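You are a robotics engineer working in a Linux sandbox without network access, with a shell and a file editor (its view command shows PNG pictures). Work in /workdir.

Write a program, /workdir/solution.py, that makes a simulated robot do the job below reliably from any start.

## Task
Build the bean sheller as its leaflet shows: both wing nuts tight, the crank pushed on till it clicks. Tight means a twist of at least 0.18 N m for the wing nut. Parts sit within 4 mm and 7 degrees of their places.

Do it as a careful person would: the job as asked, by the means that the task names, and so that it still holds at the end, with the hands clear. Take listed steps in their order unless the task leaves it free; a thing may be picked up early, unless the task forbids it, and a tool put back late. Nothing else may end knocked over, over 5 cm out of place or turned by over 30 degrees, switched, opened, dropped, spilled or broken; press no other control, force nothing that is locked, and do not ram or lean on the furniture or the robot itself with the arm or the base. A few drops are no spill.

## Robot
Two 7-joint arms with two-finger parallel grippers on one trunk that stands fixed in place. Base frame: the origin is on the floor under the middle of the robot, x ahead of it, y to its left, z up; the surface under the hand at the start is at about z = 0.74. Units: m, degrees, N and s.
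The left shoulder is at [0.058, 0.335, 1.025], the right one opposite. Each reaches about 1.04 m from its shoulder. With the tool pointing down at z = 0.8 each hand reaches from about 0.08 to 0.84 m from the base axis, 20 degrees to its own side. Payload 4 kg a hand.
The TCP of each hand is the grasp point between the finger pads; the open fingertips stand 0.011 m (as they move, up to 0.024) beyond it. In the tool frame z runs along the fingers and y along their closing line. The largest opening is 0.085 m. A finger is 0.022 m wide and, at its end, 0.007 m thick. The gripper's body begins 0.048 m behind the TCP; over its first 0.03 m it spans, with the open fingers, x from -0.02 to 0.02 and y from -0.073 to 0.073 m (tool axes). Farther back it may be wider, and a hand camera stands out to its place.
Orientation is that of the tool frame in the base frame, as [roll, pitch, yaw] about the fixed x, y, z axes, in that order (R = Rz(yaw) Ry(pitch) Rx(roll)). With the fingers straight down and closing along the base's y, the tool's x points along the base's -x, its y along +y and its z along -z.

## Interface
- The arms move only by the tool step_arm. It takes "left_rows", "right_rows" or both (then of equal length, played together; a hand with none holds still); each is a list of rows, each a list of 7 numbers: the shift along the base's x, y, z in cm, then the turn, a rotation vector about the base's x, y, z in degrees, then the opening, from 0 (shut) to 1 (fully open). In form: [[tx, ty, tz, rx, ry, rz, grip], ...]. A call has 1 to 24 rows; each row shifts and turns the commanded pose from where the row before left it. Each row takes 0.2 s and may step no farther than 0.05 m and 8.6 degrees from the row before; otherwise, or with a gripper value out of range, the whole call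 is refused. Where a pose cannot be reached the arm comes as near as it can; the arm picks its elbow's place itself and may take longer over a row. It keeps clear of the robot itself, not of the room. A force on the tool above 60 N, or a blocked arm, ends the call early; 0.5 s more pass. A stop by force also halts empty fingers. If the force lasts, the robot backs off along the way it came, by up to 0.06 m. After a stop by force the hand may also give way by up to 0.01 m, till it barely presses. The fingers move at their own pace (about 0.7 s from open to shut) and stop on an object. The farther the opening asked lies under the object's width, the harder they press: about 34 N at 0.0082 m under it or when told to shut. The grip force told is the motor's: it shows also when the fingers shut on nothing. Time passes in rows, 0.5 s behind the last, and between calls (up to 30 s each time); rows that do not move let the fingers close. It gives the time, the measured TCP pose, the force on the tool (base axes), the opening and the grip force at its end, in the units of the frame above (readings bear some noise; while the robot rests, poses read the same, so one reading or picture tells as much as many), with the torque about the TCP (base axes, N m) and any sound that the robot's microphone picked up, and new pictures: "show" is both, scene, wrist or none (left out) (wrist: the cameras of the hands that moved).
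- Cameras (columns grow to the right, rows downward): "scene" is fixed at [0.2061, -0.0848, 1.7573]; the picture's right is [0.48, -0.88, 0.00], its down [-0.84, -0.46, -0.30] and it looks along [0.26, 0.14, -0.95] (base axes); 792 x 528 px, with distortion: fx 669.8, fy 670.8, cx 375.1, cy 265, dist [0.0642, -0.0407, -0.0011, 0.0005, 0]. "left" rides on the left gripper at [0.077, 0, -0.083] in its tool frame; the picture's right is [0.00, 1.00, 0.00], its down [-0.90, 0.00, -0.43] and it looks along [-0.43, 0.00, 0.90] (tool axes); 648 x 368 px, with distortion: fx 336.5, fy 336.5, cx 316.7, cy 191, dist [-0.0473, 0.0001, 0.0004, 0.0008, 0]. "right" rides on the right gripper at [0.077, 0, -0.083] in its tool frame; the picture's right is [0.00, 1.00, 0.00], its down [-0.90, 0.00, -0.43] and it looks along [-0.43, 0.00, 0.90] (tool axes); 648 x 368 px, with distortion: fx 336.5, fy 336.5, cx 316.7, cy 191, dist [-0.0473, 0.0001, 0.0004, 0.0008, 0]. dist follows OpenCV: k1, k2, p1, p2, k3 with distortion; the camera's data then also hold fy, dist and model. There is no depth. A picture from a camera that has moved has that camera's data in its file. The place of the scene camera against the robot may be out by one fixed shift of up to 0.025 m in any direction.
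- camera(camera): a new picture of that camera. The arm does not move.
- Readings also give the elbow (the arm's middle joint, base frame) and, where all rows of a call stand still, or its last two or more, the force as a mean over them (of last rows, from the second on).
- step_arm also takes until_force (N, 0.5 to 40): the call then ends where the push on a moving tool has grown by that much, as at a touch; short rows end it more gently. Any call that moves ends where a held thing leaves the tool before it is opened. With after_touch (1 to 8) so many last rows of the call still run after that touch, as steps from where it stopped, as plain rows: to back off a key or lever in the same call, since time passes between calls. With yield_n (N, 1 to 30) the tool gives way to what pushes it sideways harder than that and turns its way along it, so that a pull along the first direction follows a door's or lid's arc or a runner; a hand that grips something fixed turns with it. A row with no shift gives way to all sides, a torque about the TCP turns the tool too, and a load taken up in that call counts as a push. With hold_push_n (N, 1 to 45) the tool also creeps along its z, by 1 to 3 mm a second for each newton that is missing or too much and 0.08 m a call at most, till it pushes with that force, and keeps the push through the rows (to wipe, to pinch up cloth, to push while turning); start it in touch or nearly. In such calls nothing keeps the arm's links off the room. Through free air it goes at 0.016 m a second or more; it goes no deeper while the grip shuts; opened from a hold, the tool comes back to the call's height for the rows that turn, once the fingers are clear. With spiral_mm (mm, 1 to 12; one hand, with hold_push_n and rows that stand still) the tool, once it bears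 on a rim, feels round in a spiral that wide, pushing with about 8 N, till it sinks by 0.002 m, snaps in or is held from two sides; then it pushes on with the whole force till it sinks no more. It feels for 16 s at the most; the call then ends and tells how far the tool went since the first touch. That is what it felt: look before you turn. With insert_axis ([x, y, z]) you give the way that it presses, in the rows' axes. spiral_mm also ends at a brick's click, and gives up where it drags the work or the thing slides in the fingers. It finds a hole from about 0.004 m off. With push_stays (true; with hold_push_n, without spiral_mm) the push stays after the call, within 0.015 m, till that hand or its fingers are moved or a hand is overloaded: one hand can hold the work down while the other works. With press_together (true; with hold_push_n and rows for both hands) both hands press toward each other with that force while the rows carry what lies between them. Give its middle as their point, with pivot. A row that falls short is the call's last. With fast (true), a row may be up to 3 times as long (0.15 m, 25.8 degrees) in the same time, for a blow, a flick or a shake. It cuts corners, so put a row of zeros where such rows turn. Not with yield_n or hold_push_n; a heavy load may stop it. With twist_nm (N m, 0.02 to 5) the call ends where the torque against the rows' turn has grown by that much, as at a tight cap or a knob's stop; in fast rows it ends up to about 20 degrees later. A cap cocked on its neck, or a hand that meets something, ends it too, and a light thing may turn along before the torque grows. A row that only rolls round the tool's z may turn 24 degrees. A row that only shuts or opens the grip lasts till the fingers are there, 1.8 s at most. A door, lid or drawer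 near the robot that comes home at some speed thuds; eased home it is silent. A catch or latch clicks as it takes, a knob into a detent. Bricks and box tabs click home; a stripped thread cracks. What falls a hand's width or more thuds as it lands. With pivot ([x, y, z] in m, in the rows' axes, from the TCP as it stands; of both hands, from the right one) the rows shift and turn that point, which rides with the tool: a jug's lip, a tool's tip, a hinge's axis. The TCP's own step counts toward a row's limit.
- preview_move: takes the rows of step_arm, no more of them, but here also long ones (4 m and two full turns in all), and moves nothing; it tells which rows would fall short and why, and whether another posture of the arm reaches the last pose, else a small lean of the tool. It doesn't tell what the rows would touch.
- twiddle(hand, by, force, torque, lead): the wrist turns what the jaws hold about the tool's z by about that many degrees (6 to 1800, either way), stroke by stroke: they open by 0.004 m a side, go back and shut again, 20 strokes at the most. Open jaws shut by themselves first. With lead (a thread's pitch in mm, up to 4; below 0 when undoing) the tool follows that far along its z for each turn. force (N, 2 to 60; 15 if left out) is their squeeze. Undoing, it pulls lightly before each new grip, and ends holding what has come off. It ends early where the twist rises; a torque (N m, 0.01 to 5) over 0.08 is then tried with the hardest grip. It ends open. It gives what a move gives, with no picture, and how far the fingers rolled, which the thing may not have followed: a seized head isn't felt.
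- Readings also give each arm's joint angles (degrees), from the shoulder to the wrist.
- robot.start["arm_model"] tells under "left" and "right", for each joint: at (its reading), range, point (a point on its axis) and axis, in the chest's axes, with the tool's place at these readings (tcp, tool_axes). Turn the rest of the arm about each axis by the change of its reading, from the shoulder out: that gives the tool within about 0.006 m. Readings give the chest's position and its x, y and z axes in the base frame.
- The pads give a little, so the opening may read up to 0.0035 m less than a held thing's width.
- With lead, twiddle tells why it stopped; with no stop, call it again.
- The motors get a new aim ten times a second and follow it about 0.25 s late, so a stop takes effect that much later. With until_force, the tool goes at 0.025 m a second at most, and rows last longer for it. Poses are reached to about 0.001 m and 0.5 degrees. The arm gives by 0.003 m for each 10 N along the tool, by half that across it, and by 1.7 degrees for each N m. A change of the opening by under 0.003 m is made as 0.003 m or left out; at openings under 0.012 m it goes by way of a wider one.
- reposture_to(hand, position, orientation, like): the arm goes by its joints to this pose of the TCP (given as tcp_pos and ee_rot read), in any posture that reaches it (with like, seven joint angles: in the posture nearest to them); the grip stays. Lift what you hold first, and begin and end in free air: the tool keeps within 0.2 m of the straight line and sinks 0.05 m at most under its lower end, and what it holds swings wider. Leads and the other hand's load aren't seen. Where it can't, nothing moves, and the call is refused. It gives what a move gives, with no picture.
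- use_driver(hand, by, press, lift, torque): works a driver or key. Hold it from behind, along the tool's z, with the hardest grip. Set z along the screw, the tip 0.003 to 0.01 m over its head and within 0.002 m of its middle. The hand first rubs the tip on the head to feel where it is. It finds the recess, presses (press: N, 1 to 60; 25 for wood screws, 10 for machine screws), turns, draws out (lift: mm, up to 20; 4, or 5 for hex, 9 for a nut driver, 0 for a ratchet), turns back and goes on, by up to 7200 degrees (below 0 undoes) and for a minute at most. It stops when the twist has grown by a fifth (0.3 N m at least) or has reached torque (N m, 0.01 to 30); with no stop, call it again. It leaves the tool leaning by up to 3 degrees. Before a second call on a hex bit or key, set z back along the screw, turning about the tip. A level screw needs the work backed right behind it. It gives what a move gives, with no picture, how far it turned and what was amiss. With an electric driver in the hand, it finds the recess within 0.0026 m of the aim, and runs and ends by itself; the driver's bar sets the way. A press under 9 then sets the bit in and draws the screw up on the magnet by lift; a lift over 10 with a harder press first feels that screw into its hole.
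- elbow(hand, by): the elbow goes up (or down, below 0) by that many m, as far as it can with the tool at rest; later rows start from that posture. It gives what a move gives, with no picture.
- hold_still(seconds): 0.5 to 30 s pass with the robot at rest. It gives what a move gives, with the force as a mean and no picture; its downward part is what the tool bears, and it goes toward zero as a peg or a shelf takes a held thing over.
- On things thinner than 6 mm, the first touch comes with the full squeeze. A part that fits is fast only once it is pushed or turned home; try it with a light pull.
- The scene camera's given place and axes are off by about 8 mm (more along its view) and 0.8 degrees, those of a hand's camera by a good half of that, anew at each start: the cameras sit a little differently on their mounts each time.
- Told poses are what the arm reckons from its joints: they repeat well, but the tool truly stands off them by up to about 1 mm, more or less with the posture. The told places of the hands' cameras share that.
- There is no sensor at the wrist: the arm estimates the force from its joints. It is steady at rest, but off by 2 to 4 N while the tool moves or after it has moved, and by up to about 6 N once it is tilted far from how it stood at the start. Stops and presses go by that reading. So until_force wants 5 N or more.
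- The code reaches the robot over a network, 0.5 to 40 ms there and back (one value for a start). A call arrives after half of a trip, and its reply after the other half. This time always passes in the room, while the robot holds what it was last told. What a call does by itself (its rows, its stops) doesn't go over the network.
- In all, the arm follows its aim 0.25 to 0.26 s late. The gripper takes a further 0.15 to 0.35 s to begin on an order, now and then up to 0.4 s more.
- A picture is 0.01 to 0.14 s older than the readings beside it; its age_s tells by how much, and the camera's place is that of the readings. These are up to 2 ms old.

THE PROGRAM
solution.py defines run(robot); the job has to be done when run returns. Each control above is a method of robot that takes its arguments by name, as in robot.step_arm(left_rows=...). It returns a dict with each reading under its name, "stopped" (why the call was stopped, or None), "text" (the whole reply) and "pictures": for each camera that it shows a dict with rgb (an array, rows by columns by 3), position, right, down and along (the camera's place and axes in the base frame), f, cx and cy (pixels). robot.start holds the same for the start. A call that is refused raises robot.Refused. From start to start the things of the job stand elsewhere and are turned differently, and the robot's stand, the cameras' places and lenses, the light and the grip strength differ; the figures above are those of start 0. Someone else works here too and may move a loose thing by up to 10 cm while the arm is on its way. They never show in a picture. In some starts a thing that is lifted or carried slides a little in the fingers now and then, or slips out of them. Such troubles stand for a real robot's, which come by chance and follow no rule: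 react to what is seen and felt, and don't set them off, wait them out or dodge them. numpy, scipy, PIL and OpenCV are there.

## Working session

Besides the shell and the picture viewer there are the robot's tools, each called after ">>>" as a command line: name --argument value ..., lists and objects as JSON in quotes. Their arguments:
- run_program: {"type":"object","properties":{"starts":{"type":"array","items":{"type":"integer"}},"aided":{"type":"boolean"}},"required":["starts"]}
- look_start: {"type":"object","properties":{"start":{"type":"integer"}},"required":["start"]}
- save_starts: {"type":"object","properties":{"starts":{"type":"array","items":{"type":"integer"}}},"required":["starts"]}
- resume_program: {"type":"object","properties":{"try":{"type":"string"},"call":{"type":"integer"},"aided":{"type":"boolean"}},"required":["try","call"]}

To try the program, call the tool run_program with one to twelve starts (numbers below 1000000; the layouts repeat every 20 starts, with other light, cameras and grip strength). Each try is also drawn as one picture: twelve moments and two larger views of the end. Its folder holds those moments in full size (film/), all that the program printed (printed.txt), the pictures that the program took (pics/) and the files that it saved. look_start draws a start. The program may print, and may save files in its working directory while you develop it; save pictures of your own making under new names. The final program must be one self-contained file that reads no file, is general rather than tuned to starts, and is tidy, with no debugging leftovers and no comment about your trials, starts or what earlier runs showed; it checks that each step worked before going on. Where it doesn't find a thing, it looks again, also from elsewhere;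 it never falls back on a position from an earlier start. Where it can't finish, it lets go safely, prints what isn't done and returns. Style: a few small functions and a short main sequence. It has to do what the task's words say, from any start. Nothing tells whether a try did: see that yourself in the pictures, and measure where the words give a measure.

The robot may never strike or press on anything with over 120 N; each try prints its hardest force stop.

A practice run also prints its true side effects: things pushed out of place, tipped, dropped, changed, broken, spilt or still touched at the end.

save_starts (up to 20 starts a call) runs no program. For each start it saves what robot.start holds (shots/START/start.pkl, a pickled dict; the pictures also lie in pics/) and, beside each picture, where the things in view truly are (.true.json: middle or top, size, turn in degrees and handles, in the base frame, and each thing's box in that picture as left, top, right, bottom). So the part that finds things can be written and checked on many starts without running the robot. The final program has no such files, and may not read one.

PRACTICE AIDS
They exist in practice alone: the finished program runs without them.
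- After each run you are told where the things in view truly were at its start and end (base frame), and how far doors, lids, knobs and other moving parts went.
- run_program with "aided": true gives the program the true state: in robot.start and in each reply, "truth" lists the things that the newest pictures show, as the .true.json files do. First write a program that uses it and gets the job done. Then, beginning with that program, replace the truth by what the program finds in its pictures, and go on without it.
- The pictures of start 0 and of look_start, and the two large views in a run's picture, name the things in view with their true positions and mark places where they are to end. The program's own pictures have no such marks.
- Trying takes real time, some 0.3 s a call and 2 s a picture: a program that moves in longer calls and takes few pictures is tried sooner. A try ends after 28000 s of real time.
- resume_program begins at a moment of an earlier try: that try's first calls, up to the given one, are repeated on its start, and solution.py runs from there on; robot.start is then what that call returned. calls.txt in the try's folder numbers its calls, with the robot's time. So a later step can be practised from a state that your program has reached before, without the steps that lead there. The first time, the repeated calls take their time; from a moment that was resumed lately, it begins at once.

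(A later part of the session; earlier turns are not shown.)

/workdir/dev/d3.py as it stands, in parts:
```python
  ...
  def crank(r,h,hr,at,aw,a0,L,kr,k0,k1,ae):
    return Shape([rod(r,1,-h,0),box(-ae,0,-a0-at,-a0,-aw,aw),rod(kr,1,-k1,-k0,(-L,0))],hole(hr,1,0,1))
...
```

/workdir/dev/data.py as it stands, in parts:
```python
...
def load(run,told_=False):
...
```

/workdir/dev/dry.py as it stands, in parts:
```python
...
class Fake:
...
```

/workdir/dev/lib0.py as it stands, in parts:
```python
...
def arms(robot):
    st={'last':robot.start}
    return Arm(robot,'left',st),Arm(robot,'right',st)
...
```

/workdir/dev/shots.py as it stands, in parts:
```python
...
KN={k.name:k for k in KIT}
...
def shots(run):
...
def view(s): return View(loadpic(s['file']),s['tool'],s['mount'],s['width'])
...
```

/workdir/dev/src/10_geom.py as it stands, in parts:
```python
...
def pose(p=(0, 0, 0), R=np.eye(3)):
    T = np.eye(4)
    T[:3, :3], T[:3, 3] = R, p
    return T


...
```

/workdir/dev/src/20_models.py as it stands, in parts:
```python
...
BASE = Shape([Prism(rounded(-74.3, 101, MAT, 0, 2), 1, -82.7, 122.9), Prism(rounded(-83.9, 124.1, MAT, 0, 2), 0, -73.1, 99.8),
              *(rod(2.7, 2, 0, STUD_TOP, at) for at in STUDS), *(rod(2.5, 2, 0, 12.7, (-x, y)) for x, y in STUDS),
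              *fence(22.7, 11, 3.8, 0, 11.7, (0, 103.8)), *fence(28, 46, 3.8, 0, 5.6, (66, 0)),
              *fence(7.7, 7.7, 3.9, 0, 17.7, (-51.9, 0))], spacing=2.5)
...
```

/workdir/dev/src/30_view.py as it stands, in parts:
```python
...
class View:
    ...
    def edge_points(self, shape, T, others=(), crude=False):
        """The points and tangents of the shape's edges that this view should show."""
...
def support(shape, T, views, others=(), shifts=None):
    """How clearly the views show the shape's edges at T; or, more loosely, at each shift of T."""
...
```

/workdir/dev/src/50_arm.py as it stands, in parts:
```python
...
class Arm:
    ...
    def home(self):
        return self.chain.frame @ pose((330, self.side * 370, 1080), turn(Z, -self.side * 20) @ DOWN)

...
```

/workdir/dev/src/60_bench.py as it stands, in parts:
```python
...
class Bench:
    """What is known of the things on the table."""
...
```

View /workdir/runs/018_start36/film.png

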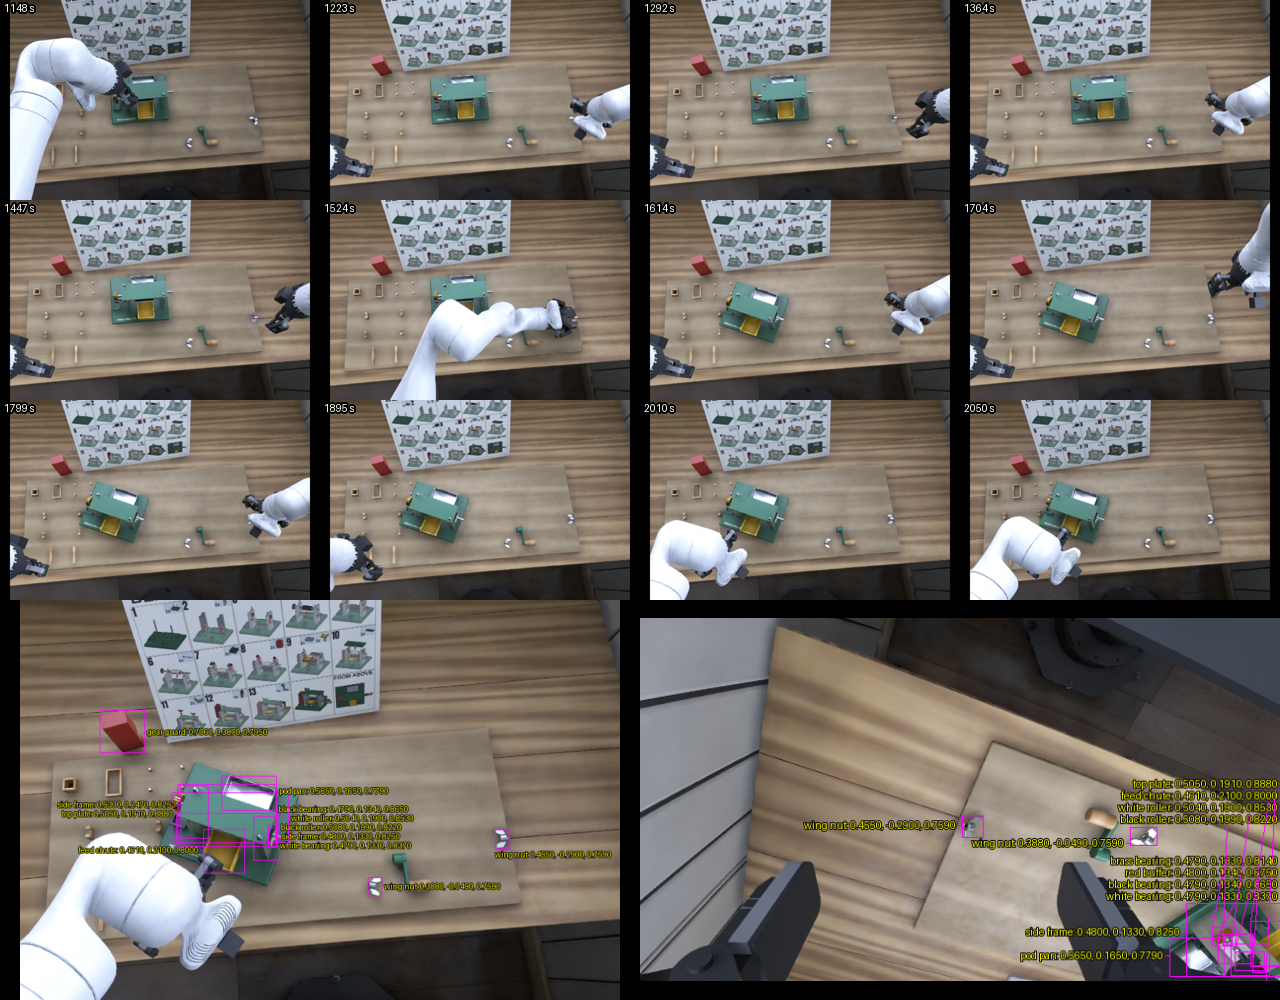

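```bash
cd /workdir/dev; python3 - <<'EOF'
from shots import *
S=shots('018_start36')
for n,s in S.items():
    v=view(s);o=[(KN[k].shape,T) for k,T in s['parts']]
    p=v.edge_points(BASE,pose(),o)[0]
    if len(p)>60: print(n,s['arm'],len(p),round(float(support(BASE,pose(),[v],o)),2),end=' | ')
EOF
ls ../runs/018_start36/film
```

```text
581 right 188 0.31 | 583 right 277 0.38 | 610 right 235 0.33 | 612 right 225 0.37 | 641 right 265 0.33 | 643 right 189 0.38 | 668 right 267 0.0 | 670 right 182 0.0 | 678 right 335 0.02 | 680 right 256 0.02 | 704 right 288 0.0 | 706 right 193 0.0 | 714 left 610 0.04 | 721 left 234 0.04 | 723 left 656 0.04 | 725 left 370 0.06 | 727 left 369 0.06 | 733 left 399 0.08 | 735 left 663 0.04 | 737 left 462 0.05 | 739 left 462 0.05 | 745 left 579 0.07 | 747 left 728 0.05 | 749 left 505 0.03 | 751 left 505 0.03 | 757 left 571 0.05 | 759 left 688 0.06 | 761 left 579 0.03 | 00_1148s.png
01_1223s.png
02_1292s.png
03_1364s.png
04_1447s.png
05_1524s.png
06_1614s.png
07_1704s.png
08_1799s.png
09_1895s.png
10_2010s.png
11_2050s.png
```

```bash
cd /workdir/dev
cat > q1.py <<'EOF'
from dry import *
R=Fake(16);b=Bench(R);a=b.arms[0];print(a.chain.upper,a.chain.fore,a.chain.hand,a.chain.shoulder,a.chain.limits.T)
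st=pickle.load(open('/workdir/runs/012_start36/state_0578.pkl','rb'));a.chain.frame=st['arms'][0][0]
import re
L=[l for l in open('/workdir/runs/018_start36/texts.txt') if 643<int(l.split()[0])<668]
for l in L: print(re.sub(r'\w+ joints allow.*?\]','',l)[:150].rstrip())
EOF
python3 q1.py; cat dry.txt | grep -B1 "FAIL\|SNAG\|sim " | cut -c1-150 | head -90
```

```text
420.784778197067 314.4286114532149 309.5001481729528 [  59.9  330.  1025. ] [[-175. -126. -175.    2. -175. -117. -175.]
 [ 175.  126.  175.  145.  175.  117.  175.]]
644 reposture_to right {} |  [0.4297, -0.2277, 0.9636] [1.1, 1.1, -0.7] [-0.21, 0.14, -0.06] 0.0853 0.0
645 camera right {} | taken None None None None None
646 step_arm left {} |  [0.3302, 0.37, 1.08] [0.2, 1.4, 0.1] [-0.4, 0.01, -0.14] 0.0511 0.0
647 reposture_to right {} |  [0.3299, -0.3698, 1.0798] [1.6, 1.0, 0.0] [-0.38, 0.27, 0.14] 0.0853 0.0
648 step_arm left {} |  [0.3302, 0.37, 1.13] [0.1, 0.3, -0.4] [-0.14, -0.17, -0.25] 0.0511 0.0
649 reposture_to left {} |  [0.438, -0.2232, 0.8582] [-0.9, 0.0, -0.2] [-0.37, -0.24, 0.03] 0.0511 0.0
650 step_arm left {} |  [0.4382, -0.2224, 0.8094] [-0.1, 1.2, -1.1] [-0.35, -0.35, 0.21] 0.0511 0.0
651 camera left {} | taken None None None None None
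652 step_arm left {} |  [0.4512, -0.2533, 0.7913] [-1.6, 0.6, -0.1] [-0.47, -0.15, 0.31] 0.0511 0.0
653 step_arm left {'until_force': 7} |  [0.4571, -0.2813, 0.7739] [-1.1, 2.5, 1.2] [-0.47, 0.01, 0.28] 0.0511 0.0
654 step_arm left {} |  [0.4572, -0.2823, 0.7737] [-0.9, 2.4, 1.9] [-0.6, 0.1, 0.24] 0.0511 0.1
655 step_arm left {} |  [0.4572, -0.2821, 0.7736] [-1.2, 2.8, 3.5] [-0.57, 0.11, 0.26] 0.0515 0.6
656 step_arm left {} |  [0.4571, -0.2822, 0.7739] [-1.5, 2.7, 3.8] [-0.6, 0.08, 0.27] 0.0515 0.5
657 step_arm left {} |  [0.4572, -0.2822, 0.7738] [-1.8, 3.4, 4.9] [-0.58, 0.09, 0.3] 0.0515 0.8
658 step_arm left {} |  [0.4579, -0.2812, 0.7746] [-1.3, 4.4, 6.8] [-0.44, 0.07, 0.24] 0.0263 0.1
659 camera left {} | taken None None None None None
660 step_arm left {} |  [0.4578, -0.2812, 0.7746] [-0.2, 1.5, 4.8] [-0.44, 0.04, 0.22] 0.0263 0.1
661 step_arm left {} |  [0.4577, -0.2811, 0.7743] [-0.9, 0.5, 0.1] [-0.34, -0.08, 0.33] 0.0425 0.1
662 step_arm left {} |  [0.455, -0.2607, 0.785] [0.3, 0.1, -1.6] [-0.41, -0.23, 0.04] 0.0425 0.1
663 step_arm left {} |  [0.4547, -0.2603, 0.7843] [-1.5, 1.4, -0.1] [-0.32, -0.25, 0.17] 0.0853 0.2
664 step_arm right {} |  [0.3299, -0.3699, 1.0798] [1.8, 1.5, 1.1] [-0.36, 0.27, 0.13] 0.0853 0.0
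665 step_arm left {} |  [0.4553, -0.26, 0.8348] [-0.7, 1.1, -0.7] [-0.3, -0.08, 0.09] 0.0853 0.1
666 reposture_to left {} |  [0.3297, 0.37, 1.0802] [0.8, 0.3, -1.7] [0.0, -0.03, -0.31] 0.0853 0.1
667 reposture_to right {} |  [0.469, -0.2598, 0.9679] [1.8, -0.2, 1.0] [-0.08, 0.14, 0.08] 0.0853 0.1
_start6 sim 495 cpu 61
--
  crank         r cost 12.5 (3.0 3.0) w 20 open 36 36 lean 15 15 tip [-0. -1. -3.] fall 0 1.1s 
start20 sim 502 cpu 65
--
  crank         r cost 13.2 (3.0 3.0) w 20 open 36 36 lean 15 15 tip [ 0. -1. -3.] fall 0 1.1s 
start21 sim 572 cpu 59
--
  crank         r cost 13.2 (3.0 3.0) w 20 open 36 36 lean 15 15 tip [ 0. -1. -3.] fall 0 1.1s 
start22 sim 621 cpu 57
--
  crank         l cost 12.5 (3.0 3.0) w 20 open 36 36 lean 15 15 tip [-0. -1. -3.] fall 0 1.1s 
start23 sim 572 cpu 128
--
  crank         r cost 12.5 (3.0 3.0) w 20 open 36 36 lean 15 15 tip [ 0. -1. -3.] fall 0 1.0s 
start24 sim 494 cpu 114
--
  wing nut      l cost  1.7 (0.0 0.0) w 35 open 51 51 lean 0 0 tip [ 0. -0.  6.] fall 0 0.6s 
  wing nut      l cost 16.4 (2.0 0.6) w 35 open 51 51 lean 45 45 tip [-0.  0.  9.] spot [-160.    0.] 2.7s SNAG no clear way for the left hand
--
  crank         r cost 13.3 (3.0 3.0) w 20 open 36 36 lean 15 15 tip [ 0. -1. -3.] fall 0 1.1s 
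start25 sim 537 cpu 55
--
  crank         r cost 13.3 (3.0 3.0) w 20 open 36 36 lean 15 15 tip [ 0. -1. -3.] fall 0 1.1s 
start27 sim 543 cpu 92
--
  crank         r cost 14.6 (3.0 3.0) w 20 open 36 36 lean 15 15 tip [-0. -1. -3.] fall 0 1.1s 
start28 sim 522 cpu 137
--
  crank         r cost 13.0 (3.0 3.0) w 20 open 36 36 lean 15 15 tip [-0. -1. -3.] fall 0 1.1s 
start29 sim 516 cpu 63
--
  white bearing l cost  3.6 (0.0 0.7) w 24 open 40 40 lean 15 15 tip [-4.  0. 13.] fall 0 4.0s 
  FAIL there is no way to take the white bearing
--
  wing nut      r cost  1.7 (0.0 0.0) w 35 open 51 51 lean 0 0 tip [ 0. -0.  6.] fall 0 1.0s 
  FAIL there is no way to take the gear guard
  crank         r cost 12.5 (3.0 3.0) w 20 open 36 36 lean 15 15 tip [ 0. -1. -3.] fall 0 1.0s 
start30 sim 482 cpu 71
--
  red buffer    r cost  6.6 (0.0 2.8) w 16 open 32 32 lean 0 0 tip [-0. -0. 10.] fall 6 2.7s 
  FAIL there is no way to take the red buffer
--
  crank         l cost 14.4 (3.0 3.0) w 20 open 36 36 lean 15 15 tip [-0. -1. -3.] fall 0 1.1s 
start31 sim 492 cpu 93
--
  top plate     l cost  2.1 (0.0 0.0) w 56 open 72 72 lean 0 0 tip [-0. -0. -3.] fall 0 1.3s 
  wing nut      r cost 15.5 (2.4 0.6) w 35 open 51 51 lean 45 45 tip [-0.  0.  9.] spot [-160.    0.] 4.0s SNAG no clear way for the right hand
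  wing nut      l cost  1.2 (0.0 0.0) w 35 open 51 51 lean 0 0 tip [-0. -0.  6.] fall 0 0.6s 
  FAIL there is no way to take the wing nut
--
  crank         r cost 12.6 (3.0 3.0) w 20 open 36 36 lean 15 15 tip [-0. -1. -3.] fall 0 1.1s 
start32 sim 477 cpu 39
--
  wing nut      r cost  1.7 (0.0 0.0) w 35 open 51 51 lean 0 0 tip [ 0. -0.  6.] fall 0 0.9s 
  FAIL there is no way to take the gear guard
  crank         r cost 12.7 (3.0 3.0) w 20 open 36 36 lean 15 15 tip [-0. -1. -3.] fall 0 0.9s 
start33 sim 506 cpu 83
--
  brass bearing r cost 10.5 (1.9 1.7) w 24 open 40 40 lean 15 15 tip [3. 0. 5.] fall 9 10.7s 
  FAIL there is no way to take the black roller
--
  crank         r cost 12.6 (3.0 3.0) w 20 open 36 36 lean 15 15 tip [ 0. -1. -3.] fall 0 1.1s 
start34 sim 716 cpu 167
--
  wing nut      l cost  4.0 (0.0 0.0) w 35 open 51 51 lean 0 0 tip [ 0. -3. 15.] spot [-160.   10.] 1.9s 
  FAIL loop
--
  crank         r cost 15.5 (3.0 3.0) w 20 open 36 36 lean 15 15 tip [-0. -1. -3.] fall 0 1.1s 
start35 sim 545 cpu 102
--
  crank         r cost 15.0 (3.0 3.0) w 20 open 36 36 lean 15 15 tip [-0. -1. -3.] fall 0 1.1s 
start36 sim 534 cpu 98
--
  crank         l cost 12.4 (3.0 3.0) w 20 open 36 36 lean 15 15 tip [ 0. -1. -3.] fall 0 1.0s 
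start37 sim 490 cpu 75
--
  crank         r cost 15.2 (3.0 3.0) w 20 open 36 36 lean 15 15 tip [ 0. -1. -3.] fall 0 1.2s 
start38 sim 534 cpu 56
--
  crank         r cost 15.1 (3.0 3.0) w 20 open 36 36 lean 15 15 tip [-0. -1. -3.] fall 0 0.9s 
start39 sim 505 cpu 44
--
  wing nut      l cost  4.0 (0.0 0.0) w 35 open 51 51 lean 0 0 tip [ 0. -3. 15.] spot [-160.   10.] 1.6s 
  FAIL loop
```

View /workdir/runs/018_start36/film/05_1524s.png

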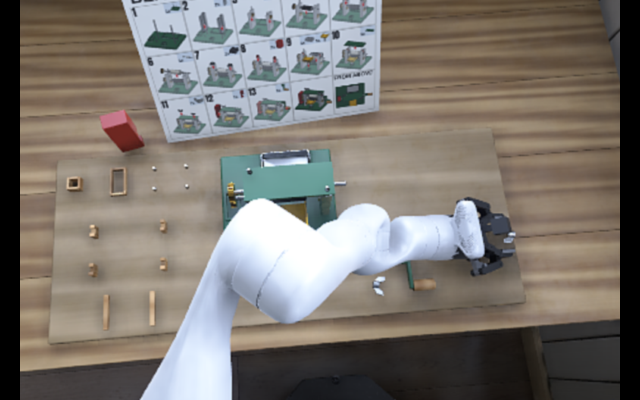

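```bash
cd /workdir/dev; ls; wc -l src/*
```

```text
build.py
c1.py
c2.py
c3.py
c4.py
c5.py
c6.py
c7.py
cal.pkl
cal0.pkl
cal1.pkl
cal2.pkl
cam.py
d1.py
d2.py
d3.py
d4.py
d5.py
d6.py
data.py
dims.py
dry.py
dry.txt
e1.py
e2.py
e3.py
e4.py
e5.py
e6.py
e7.py
ed.py
f1.py
f2.py
f3.py
f4.py
f5.py
f6.py
fd.py
found__start6.pkl
found_start20.pkl
found_start21.pkl
found_start22.pkl
found_start23.pkl
found_start24.pkl
found_start25.pkl
found_start27.pkl
found_start28.pkl
found_start29.pkl
found_start30.pkl
found_start31.pkl
found_start32.pkl
found_start33.pkl
found_start34.pkl
found_start35.pkl
found_start36.pkl
found_start37.pkl
found_start38.pkl
found_start39.pkl
g1.py
g2.py
harness.py
k1.py
leaf.pkl
lib0.py
mont.py
n1.py
n2.py
n3.py
n4.py
p1.py
q1.py
r1.py
regen.txt
rep.py
s1.py
shots.py
src
t1.py
tools.py
v1.py
v2.py
zoom.py
  183 src/10_geom.py
  144 src/20_models.py
  239 src/30_view.py
  144 src/35_find.py
   82 src/40_kin.py
  223 src/50_arm.py
  182 src/60_bench.py
  146 src/70_plan.py
  259 src/80_steps.py
 1602 total
```

```bash
cd /workdir/dev; cat src/10_geom.py src/20_models.py
```

```text
"""Builds the bean sheller. Lengths are in mm, angles in degrees, poses are 4 x 4 matrices in the bench's frame."""
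import itertools
from collections import Counter, namedtuple
from contextlib import suppress
from functools import cache, cached_property

import cv2
import numpy as np
from scipy.spatial.transform import Rotation

X, Y, Z = np.eye(3)


# ---------------------------------------------------------------- poses and solids

def unit(v):
    return v / np.maximum(np.linalg.norm(v, axis=-1, keepdims=True), 1e-12)


def turn(axis, degrees):
    return cv2.Rodrigues(unit(np.asarray(axis, float)) * np.radians(degrees))[0]


def rotvec(R):
    return Rotation.from_matrix(R).as_rotvec()


def pose(p=(0, 0, 0), R=np.eye(3)):
    T = np.eye(4)
    T[:3, :3], T[:3, 3] = R, p
    return T


def inv(T):
    return pose(-T[:3, :3].T @ T[:3, 3], T[:3, :3].T)


def apply(T, points):
    return np.asarray(points, float) @ T[:3, :3].T + T[:3, 3]


def shifted(T, by):
    return pose(T[:3, 3] + by, T[:3, :3])


def backed(T, by):
    """The tool pose T drawn back along its fingers."""
    return shifted(T, -by * T[:3, 2])


def twisted(T, twist):
    """T shifted by twist[:3] and turned about its own origin by the rotation vector twist[3:]."""
    return pose(T[:3, 3] + twist[:3], cv2.Rodrigues(np.asarray(twist[3:], float))[0] @ T[:3, :3])


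def offset(A, B):
    """The twist that takes pose A to pose B."""
    return np.r_[B[:3, 3] - A[:3, 3], rotvec(B[:3, :3] @ A[:3, :3].T)]


def apart(A, B):
    twist = offset(A, B)
    return np.linalg.norm(twist[:3]), np.degrees(np.linalg.norm(twist[3:]))


class Prism:
    """A convex outline drawn out along one of the axes 0, 1, 2; the outline uses the two other axes in their order."""

    def __init__(self, outline, axis, low, high):
        outline = np.array(outline, float)
        self.n = n = len(outline)
        self.corners = np.concatenate([np.insert(outline, axis, level, axis=1) for level in (low, high)])
        along = np.eye(3)[axis]
        sides = unit(np.cross(np.roll(self.corners[:n], -1, 0) - self.corners[:n], along))
        sides *= np.sign(np.sum(sides * (self.corners[:n] - self.corners.mean(0)), 1))[:, None]
        self.normals = np.r_[sides, [-along, along]]
        self.levels = (self.corners @ self.normals.T).max(0)

    def edges(self):
        """Each edge's ends, the normals of its two faces, and whether it only stands for a smooth surface."""
        n, c, m = self.n, self.corners, self.normals
        for i in range(n):
            j = (i + 1) % n
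            yield c[i], c[j], m[i], m[n], False
            yield c[n + i], c[n + j], m[i], m[n + 1], False
            yield c[i], c[n + i], m[i - 1 if i else n - 1], m[i], m[i - 1 if i else n - 1] @ m[i] > 0.9


def box(x0, x1, y0, y1, z0, z1):
    (x0, x1), (y0, y1), (z0, z1) = sorted((x0, x1)), sorted((y0, y1)), sorted((z0, z1))
    return Prism([(x0, y0), (x1, y0), (x1, y1), (x0, y1)], 2, z0, z1)


def circle(radius, centre=(0, 0), n=20):
    angles = np.arange(n) * 2 * np.pi / n
    return np.c_[np.cos(angles), np.sin(angles)] * radius * 1.006 + centre


def rod(radius, axis, low, high, centre=(0, 0)):
    return Prism(circle(radius, centre), axis, min(low, high), max(low, high))


def fence(x, y, wall, z0, z1, at=(0, 0)):
    """Four walls round an opening of half sizes x and y."""
    u, v = at
    return [piece for s in (-1, 1) for piece in (box(u + s * x, u + s * (x + wall), v - y - wall, v + y + wall, z0, z1),
                                                  box(u - x, u + x, v + s * y, v + s * (y + wall), z0, z1))]


def hole(radius, axis, level, facing, centre=(0, 0)):
    """The rim of a bore in a face, as edges that are only drawn."""
    rim = np.insert(circle(radius, centre), axis, level, axis=1)
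    return [(a, b, np.eye(3)[axis] * facing, np.eye(3)[axis] * facing, False) for a, b in zip(rim, np.roll(rim, -1, 0))]


class Shape:
    """A union of prisms, with points sampled along its true edges."""

    def __init__(self, pieces, marks=(), spacing=1.5):
        self.pieces, self.marks, self.spacing = pieces, marks, spacing
        self.normals = np.concatenate([p.normals for p in pieces]).astype(np.float32)
        self.levels = np.concatenate([p.levels for p in pieces]).astype(np.float32)
        self.first = np.cumsum([0] + [len(p.levels) for p in pieces[:-1]])
        self.corners = np.concatenate([p.corners for p in pieces])
        self.starts = np.cumsum([len(p.corners) for p in pieces[:-1]], dtype=int)
        self.low, self.high = self.corners.min(0), self.corners.max(0)
        self.centre = (self.low + self.high) / 2
        self.radius = np.linalg.norm(self.corners - self.centre, axis=1).max()

    def distance(self, points):
        """A lower bound of each point's distance from the surface; below 0 inside."""
        heights = self.normals @ points.T.astype(np.float32) - self.levels[:, None]
        return np.min([h.max(0) for h in np.split(heights, self.first[1:])], axis=0)

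    def hides(self, points, eye):
        """Which points this shape hides from the eye."""
        points = points.astype(np.float32)
        slack = (self.levels - np.float32(0.12))[:, None] - self.normals @ points.T
        rate = self.normals @ (eye.astype(np.float32) - points).T
        t = slack / np.where(np.abs(rate) < 1e-6, np.float32(1e-6), rate)
        enter, leave = np.where(rate <= -1e-6, t, 0), np.where(rate <= -1e-6, 1, t)
        pieces = zip(np.split(enter, self.first[1:]), np.split(leave, self.first[1:]))
        return np.any([a.max(0) < b.min(0) for a, b in pieces], axis=0)

    def _sampled(self, edges):
        rows = []
        for a, b, m1, m2, smooth in edges:
            count = max(1, round(np.linalg.norm(b - a) / self.spacing))
            rows += [np.r_[a + (b - a) * (i + 0.5) / count, unit(b - a), m1, m2, smooth] for i in range(count)]
        return np.array(rows).reshape(-1, 13)

    @cached_property
    def lines(self):
        """Rows of point, tangent, both face normals and a smoothness flag; seams and buried edges are left out."""
        rows = self._sampled(edge for piece in self.pieces for edge in piece.edges())
        u = rows[:, 6:9]
        v = np.cross(rows[:, 3:6], u)
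        angles = np.radians(np.arange(22.5, 360, 45))
        inside = sum(self.distance(rows[:, :3] + 0.2 * (u * np.cos(a) + v * np.sin(a))) < 0 for a in angles)
        keep = np.where(rows[:, 12] > 0, inside <= 5, (inside != 4) & (inside < 8))
        return np.r_[rows[keep], self._sampled(self.marks)]

    @cached_property
    def probes(self):
        """Points along all edges, close enough together to notice a collision."""
        ends = [(a, b) for piece in self.pieces for a, b, *_ in piece.edges()]
        return np.concatenate([np.linspace(a, b, 1 + int(np.linalg.norm(b - a) / (2.5 * self.spacing)), endpoint=False)
                               for a, b in ends] + [self.corners])

    def nearest(self, points, limit):
        """The least distance of the points from the shape, up to the limit."""
        points = points[np.all((points > self.low - limit) & (points < self.high + limit), axis=1)]
        return min(limit, self.distance(points).min()) if len(points) else limit


def clearance(movers, solids, limit):
    """The least gap between two lists of (shape, pose), up to the limit."""
    for (a, Ta), (b, Tb) in itertools.product(movers, solids):
        T = inv(Tb) @ Ta
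        centre, extent = apply(T, a.centre), np.abs(T[:3, :3]) @ (a.high - a.centre) + limit
        if limit > 0 and np.all((centre + extent > b.low) & (centre - extent < b.high)):
            limit = a.nearest(apply(inv(T), b.probes), b.nearest(apply(T, a.probes), limit))
    return limit


# ---------------------------------------------------------------- the bench, the hand and the parts
# The bench's frame has its origin on top of the sheller's base, midway between the side frames.

BOTH = (-1, 1)
FIRST_GUESS = (530, 0, 766)
TABLE, MAT = -26, -14
MAT_X, MAT_Y = (-214, 123), (-403, 432.5)
STUDS = [(20, 62), (-20, -62)]
STUD_TOP, THREAD_TOP, PLATE_TOP = 139.5, 132.5, 126


def rounded(u0, u1, v0, v1, radius):
    corners = [(u1 - radius, v1 - radius), (u0 + radius, v1 - radius), (u0 + radius, v0 + radius), (u1 - radius, v0 + radius)]
    return [(u + radius * np.cos(a), v + radius * np.sin(a))
            for k, (u, v) in enumerate(corners) for a in np.radians(90 * k + np.arange(11.25, 90, 22.5))]


BASE = Shape([Prism(rounded(-74.3, 101, MAT, 0, 2), 1, -82.7, 122.9), Prism(rounded(-83.9, 124.1, MAT, 0, 2), 0, -73.1, 99.8),
              *(rod(2.7, 2, 0, STUD_TOP, at) for at in STUDS), *(rod(2.5, 2, 0, 12.7, (-x, y)) for x, y in STUDS),
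              *fence(22.7, 11, 3.8, 0, 11.7, (0, 103.8)), *fence(28, 46, 3.8, 0, 5.6, (66, 0)),
              *fence(7.7, 7.7, 3.9, 0, 17.7, (-51.9, 0))], spacing=2.5)
BOARD = Shape([box(-254, 530, -700, 700, TABLE - 40, TABLE), box(*MAT_X, *MAT_Y, TABLE, MAT)], spacing=4)
STANDS = Shape([*(box(x + s * 4.7, x + s * 10.3, y - 4, y + 4, MAT, 8) for x in (-25, -95) for y in (233, 357) for s in BOTH),
                *(box(-200, -140, y - 4, y + 4, MAT, -6) for y in (255, 335)),
                *fence(22.7, 10.7, 4, MAT, -5, (70, 317)), *fence(7.6, 7.6, 4, MAT, 3, (70, 395))])
ROOM = Shape([box(-900, 600, -900, -700, -700, 1200), box(-900, 130, -700, -630, 390, 430),
              box(530, 700, -900, 900, -700, 1200), box(460, 530, -500, 900, 390, 430)], spacing=40)
SHEET = Shape([Prism([(0, 0), (1, 0), (140.5, 262), (139.5, 262)], 1, -210, 210), box(1, 185, -210, 210, 0, 1)], spacing=6)
EASEL = Shape([Prism([(0, 0), (185, 0), (185, 5), (143, 263), (139, 263)], 1, -210, 210)], spacing=4)
HALO = Shape([box(-120, 120, -120, 120, -150, 0)], spacing=40)
UNSEEN = Shape([box(-250, 260, -480, 480, TABLE, STUD_TOP)], spacing=100)

DOWN = np.diag([-1.0, 1, -1])
WIDEST = 85
CAMERA = pose((77, 0, -83), turn(Y, -25.52) @ np.array([Y, -X, Z]).T)
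HAND = Shape([Prism([(-25, -48), (25, -48), (43, -80), (43, -102), (-43, -102), (-43, -80)], 0, -20, 20), rod(39, 2, -215, -98),
              Prism([(87, -81), (98, -105), (75, -116), (63, -92)], 1, -13, 13), box(35, 70, -7, 7, -126, -102),
              box(-56, -31, -17, 17, -121, -82), box(35, 79, -47, 47, -170, -134)], spacing=2.5)


def tip_reach(opening):
    """How far the fingertips stand beyond the TCP."""
    return np.sqrt(57.15 ** 2 - (37.6 - (WIDEST - opening) / 2) ** 2) - 32.3


@cache
def pads(opening):
    tip = tip_reach(opening)
    outline = [(-10.85, tip - 37.2), (10.85, tip - 37.2), (10.85, tip - 3), (7.85, tip), (-7.85, tip), (-10.85, tip - 3)]
    return Shape([Prism(outline, 1, *sorted((s * opening / 2, s * (opening / 2 + 6.7)))) for s in BOTH], spacing=1)


OPEN_PADS = [Shape([pad], [(*(np.array([10.85, s * 43.95, z]) for z in (-26, 8)), X, X, False)], 1) for pad, s in zip(pads(WIDEST).pieces, BOTH)]


@cache
def fingers(opening):
    tip, y = tip_reach(opening), opening / 2
    links = [(y + 1, tip - 38), (y + 14, tip - 38), (y + 33, tip - 45), (63 + y / 4, -68), (63 + y / 4, -92), (7, -82)]
    return Shape([*pads(opening).pieces, *(box(-7.5, 7.5, s * (y + 7), s * (y + 13.5), tip - 40, tip - 6) for s in BOTH),
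                  *(Prism([(s * u, v) for u, v in links], 0, -18, 18) for s in BOTH)], spacing=1.2)


def bearing(height, groove_below, groove_above, *more):
    return Shape([box(-4.5, 4.5, -12, 12, groove_below, height - groove_above), *more,
                  *(box(s * 4.5, s * 10.1, -12, 12, 0, height) for s in BOTH),
                  *(box(s * 10.1, s * 13.9, t * 8.8, t * 12, 0, height) for s in BOTH for t in BOTH)], spacing=1.2)


def roller(shaft_end):
    return Shape([rod(15, 1, -32, 32), rod(4, 1, shaft_end, 102), rod(16.2, 1, 92, 100),
                  *(rod(6.8, 1, s * 45.5, s * 49) for s in BOTH)], spacing=2)


def bores(radius, height, centres):
    return [edge for at in centres for edge in hole(radius, 2, 0, -1, at) + hole(radius, 2, height, 1, at)]


def half_turns(*axes):
    turns = [pose()]
    for axis, centre in axes:
        turns += [pose(centre) @ pose(R=turn(axis, 180)) @ pose(-np.array(centre)) @ T for T in turns]
    return turns


class Kind:
    """A sort of part.

    tint, tinted: its colour and the pieces that have it.   rests: which way may be up when it lies loose.
    grips: (point, closing axis, width, cost).   flips, round_about: the turns that leave it as it is.
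    perch: how high above the mat its stand holds it.   fall: how far above its seat it may be let go.
    squashed: its shape between the fingers, if it is soft.
    """

    def __init__(self, name, shape, tint, rests, grips, flips=(pose(),), round_about=None, tinted=slice(None), perch=0, fall=0,
                 squashed=None):
        self.held = squashed or shape
        self.name, self.shape, self.tint, self.rests, self.grips = name, shape, tint, unit(np.array(rests, float)), grips
        self.flips, self.round_about, self.patch, self.perch, self.fall = flips, round_about, Shape(shape.pieces[tinted]), perch, fall
        rolls = [pose()] if round_about is None else [pose(R=turn(round_about, a)) for a in range(0, 360, 30)]
        self.alike = [flip @ roll for flip in flips for roll in rolls]


HALF_TURN = half_turns((Z, (0, 0, 0)))
FRAME = Kind("side frame",
             Shape([*(box(s * 11, s * 30, -8, 8, *z) for z in ((117, 118), (0, 117)) for s in BOTH), box(-11, 11, -8, 8, 0, 40)],
                   bores(3.6, 118, [(-20, 0), (20, 0)]), 2), "steel", [Z],
             [((0, 0, 100), X, 60, 0), ((0, 0, 60), X, 60, 2), ((20, 0, 90), Y, 16, 6), ((15, 0, 25), Y, 16, 6)], HALF_TURN, tinted=slice(2))
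BRASS = Kind("brass bearing", bearing(16, 0, 4), "yellow", [Z, -Z, X, Y],
             [((0, 0, 10), Y, 24, 0), ((0, 0, 8), X, 28, 6), ((0, 0, 8), Z, 16, 6), ((0, 0, 16), Y, 24, 9), ((0, 0, 16), X, 28, 10)],
             HALF_TURN, fall=36)
WHITE = Kind("white bearing", bearing(31, 4, 4), "white", [Z, X, Y],
             [((0, 0, 27), Y, 24, 0), ((0, 0, 18), Y, 24, 1), ((0, 0, 15.5), X, 28, 6), ((0, 0, 15.5), Z, 31, 6)],
             half_turns((Z, (0, 0, 0)), (X, (0, 0, 15.5))), fall=24)
BLACK = Kind("black bearing", bearing(13, 4, 0, rod(2.7, 2, 13, 24)), "black", [Z, X, Y, X - Z, 1.2 * Y - Z],
             [((0, 0, 11), Y, 24, 0), ((0, 0, 7), X, 28, 6), *(((0, 0, 24), turn(Z, a) @ X, 5.4, 9) for a in range(0, 180, 45))],
             HALF_TURN, fall=15)
BUFFER = Kind("red buffer", Shape([rod(8.2, 2, 0, 16)], bores(3.5, 16, [(0, 0)]), 1.2), "red", [Z, X],
              [((0, 0, 16), X, 16, 0), ((0, 0, 8), X, 16, 1)], half_turns((X, (0, 0, 8))), Z, fall=6,
              squashed=Shape([Prism(circle(1) * (6.9, 7.9), 2, 0, 16)], bores(3.4, 16, [(0, 0)]), 1.2))
BLACK_ROLLER = Kind("black roller", roller(-78), "black", [Z], [((0, 6, 0), X, 30, 0)], round_about=Y, tinted=slice(1), perch=4)
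WHITE_ROLLER = Kind("white roller", roller(-100), "white", [Z], [((0, 6, 0), X, 30, 0)], round_about=Y, tinted=slice(1), perch=4)
PAN = Kind("pod pan", Shape([box(-23.6, 23.6, -41.6, 41.6, 0, 1), *(box(s * 25.8, s * 27, -41, 41, 2, 26) for s in BOTH),
                             *(box(-23, 23, s * 43.8, s * 45, 2, 26) for s in BOTH)], spacing=2), "steel", [Z],
           [((0, 0, 14), X, 54, 0), ((25.5, 0, 14), X, 3, 1), ((0, 43.5, 14), Y, 3, 3)], HALF_TURN)
CHUTE = Kind("feed chute", Shape([box(-25, 33.5, -28, 28, 53, 55.5), box(-25, -22.5, -25.5, 25.5, 55.5, 62),
                                  *(box(-25, 33.5, s * 25.5, s * 28, 55.5, 69) for s in BOTH), box(-7, 7, -7, 7, 0, 53)], spacing=2),
             "yellow", [Z, *(axis * s + 0.4 * Z for axis in (X, Y) for s in BOTH)],
             [((0, 0, 62), Y, 56, 0), ((-10, 0, 62), Y, 56, 1), ((0, 0, 28), X, 14, 6), ((0, 0, 28), Y, 14, 6)], tinted=slice(4))
PLATE = Kind("top plate", Shape([box(-28, 28, -74, 74, 0, 8)], bores(3.75, 8, STUDS), 2), "green", [Z], [((0, 0, 6), X, 56, 0)], HALF_TURN,
             perch=9)
WING = [(6, 1), (16.8, 7.2), (17.6, 19.2), (11, 19.2), (6, 9.2)]
NUT = Kind("wing nut", Shape([rod(7.4, 2, 0, 9.6), *(Prism(np.multiply(WING, (s, 1)), 1, -1.6, 1.6) for s in BOTH)], bores(3.4, 9.6, [(0, 0)]), 1),
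           "steel", [Y, Y - 0.3 * X, Y + 0.3 * X, Y - 0.6 * Z, Z],
           [*(((0, 0, 15), turn(Z, a) @ X, 35.3, abs(a) / 9) for a in (0, 16, -16)), ((0, 0, 9.4), Z, 19, 8)], HALF_TURN, fall=3)
GUARD = Kind("gear guard", Shape([box(-22, 22, -9.5, 9.5, 0, 12), box(-22, 22, 7.5, 9.5, 12, 111), box(-22, 22, -16.5, 7.5, 109, 111),
                                  *(box(s * 20, s * 22, -16.5, 7.5, 41, 109) for s in BOTH)], spacing=2),
             "red", [Z, X, -X, Y, -Y], [((0, -2, 98), X, 44, 0), *(((s * 14, -3.5, 103), Y, 26, 6) for s in BOTH)])
CRANK = Kind("crank", Shape([rod(9.8, 1, -22, 0), box(-55, 0, -22, -16, -6.5, 6.5), rod(10, 1, -58, -22, (-50, 0))], hole(4.1, 1, 0, 1)),
             "green", [Z, -Z], [((0, -2, 0), X, 20, 0)], tinted=slice(2))
KIT = [PLATE, GUARD, CHUTE, CRANK, WHITE_ROLLER, BLACK_ROLLER, PAN, FRAME, FRAME, BUFFER, BUFFER, BRASS, BRASS, BLACK, BLACK, WHITE, WHITE, NUT, NUT]
LEAFLET = Kind("leaflet", SHEET, "steel", [Z], [])
```

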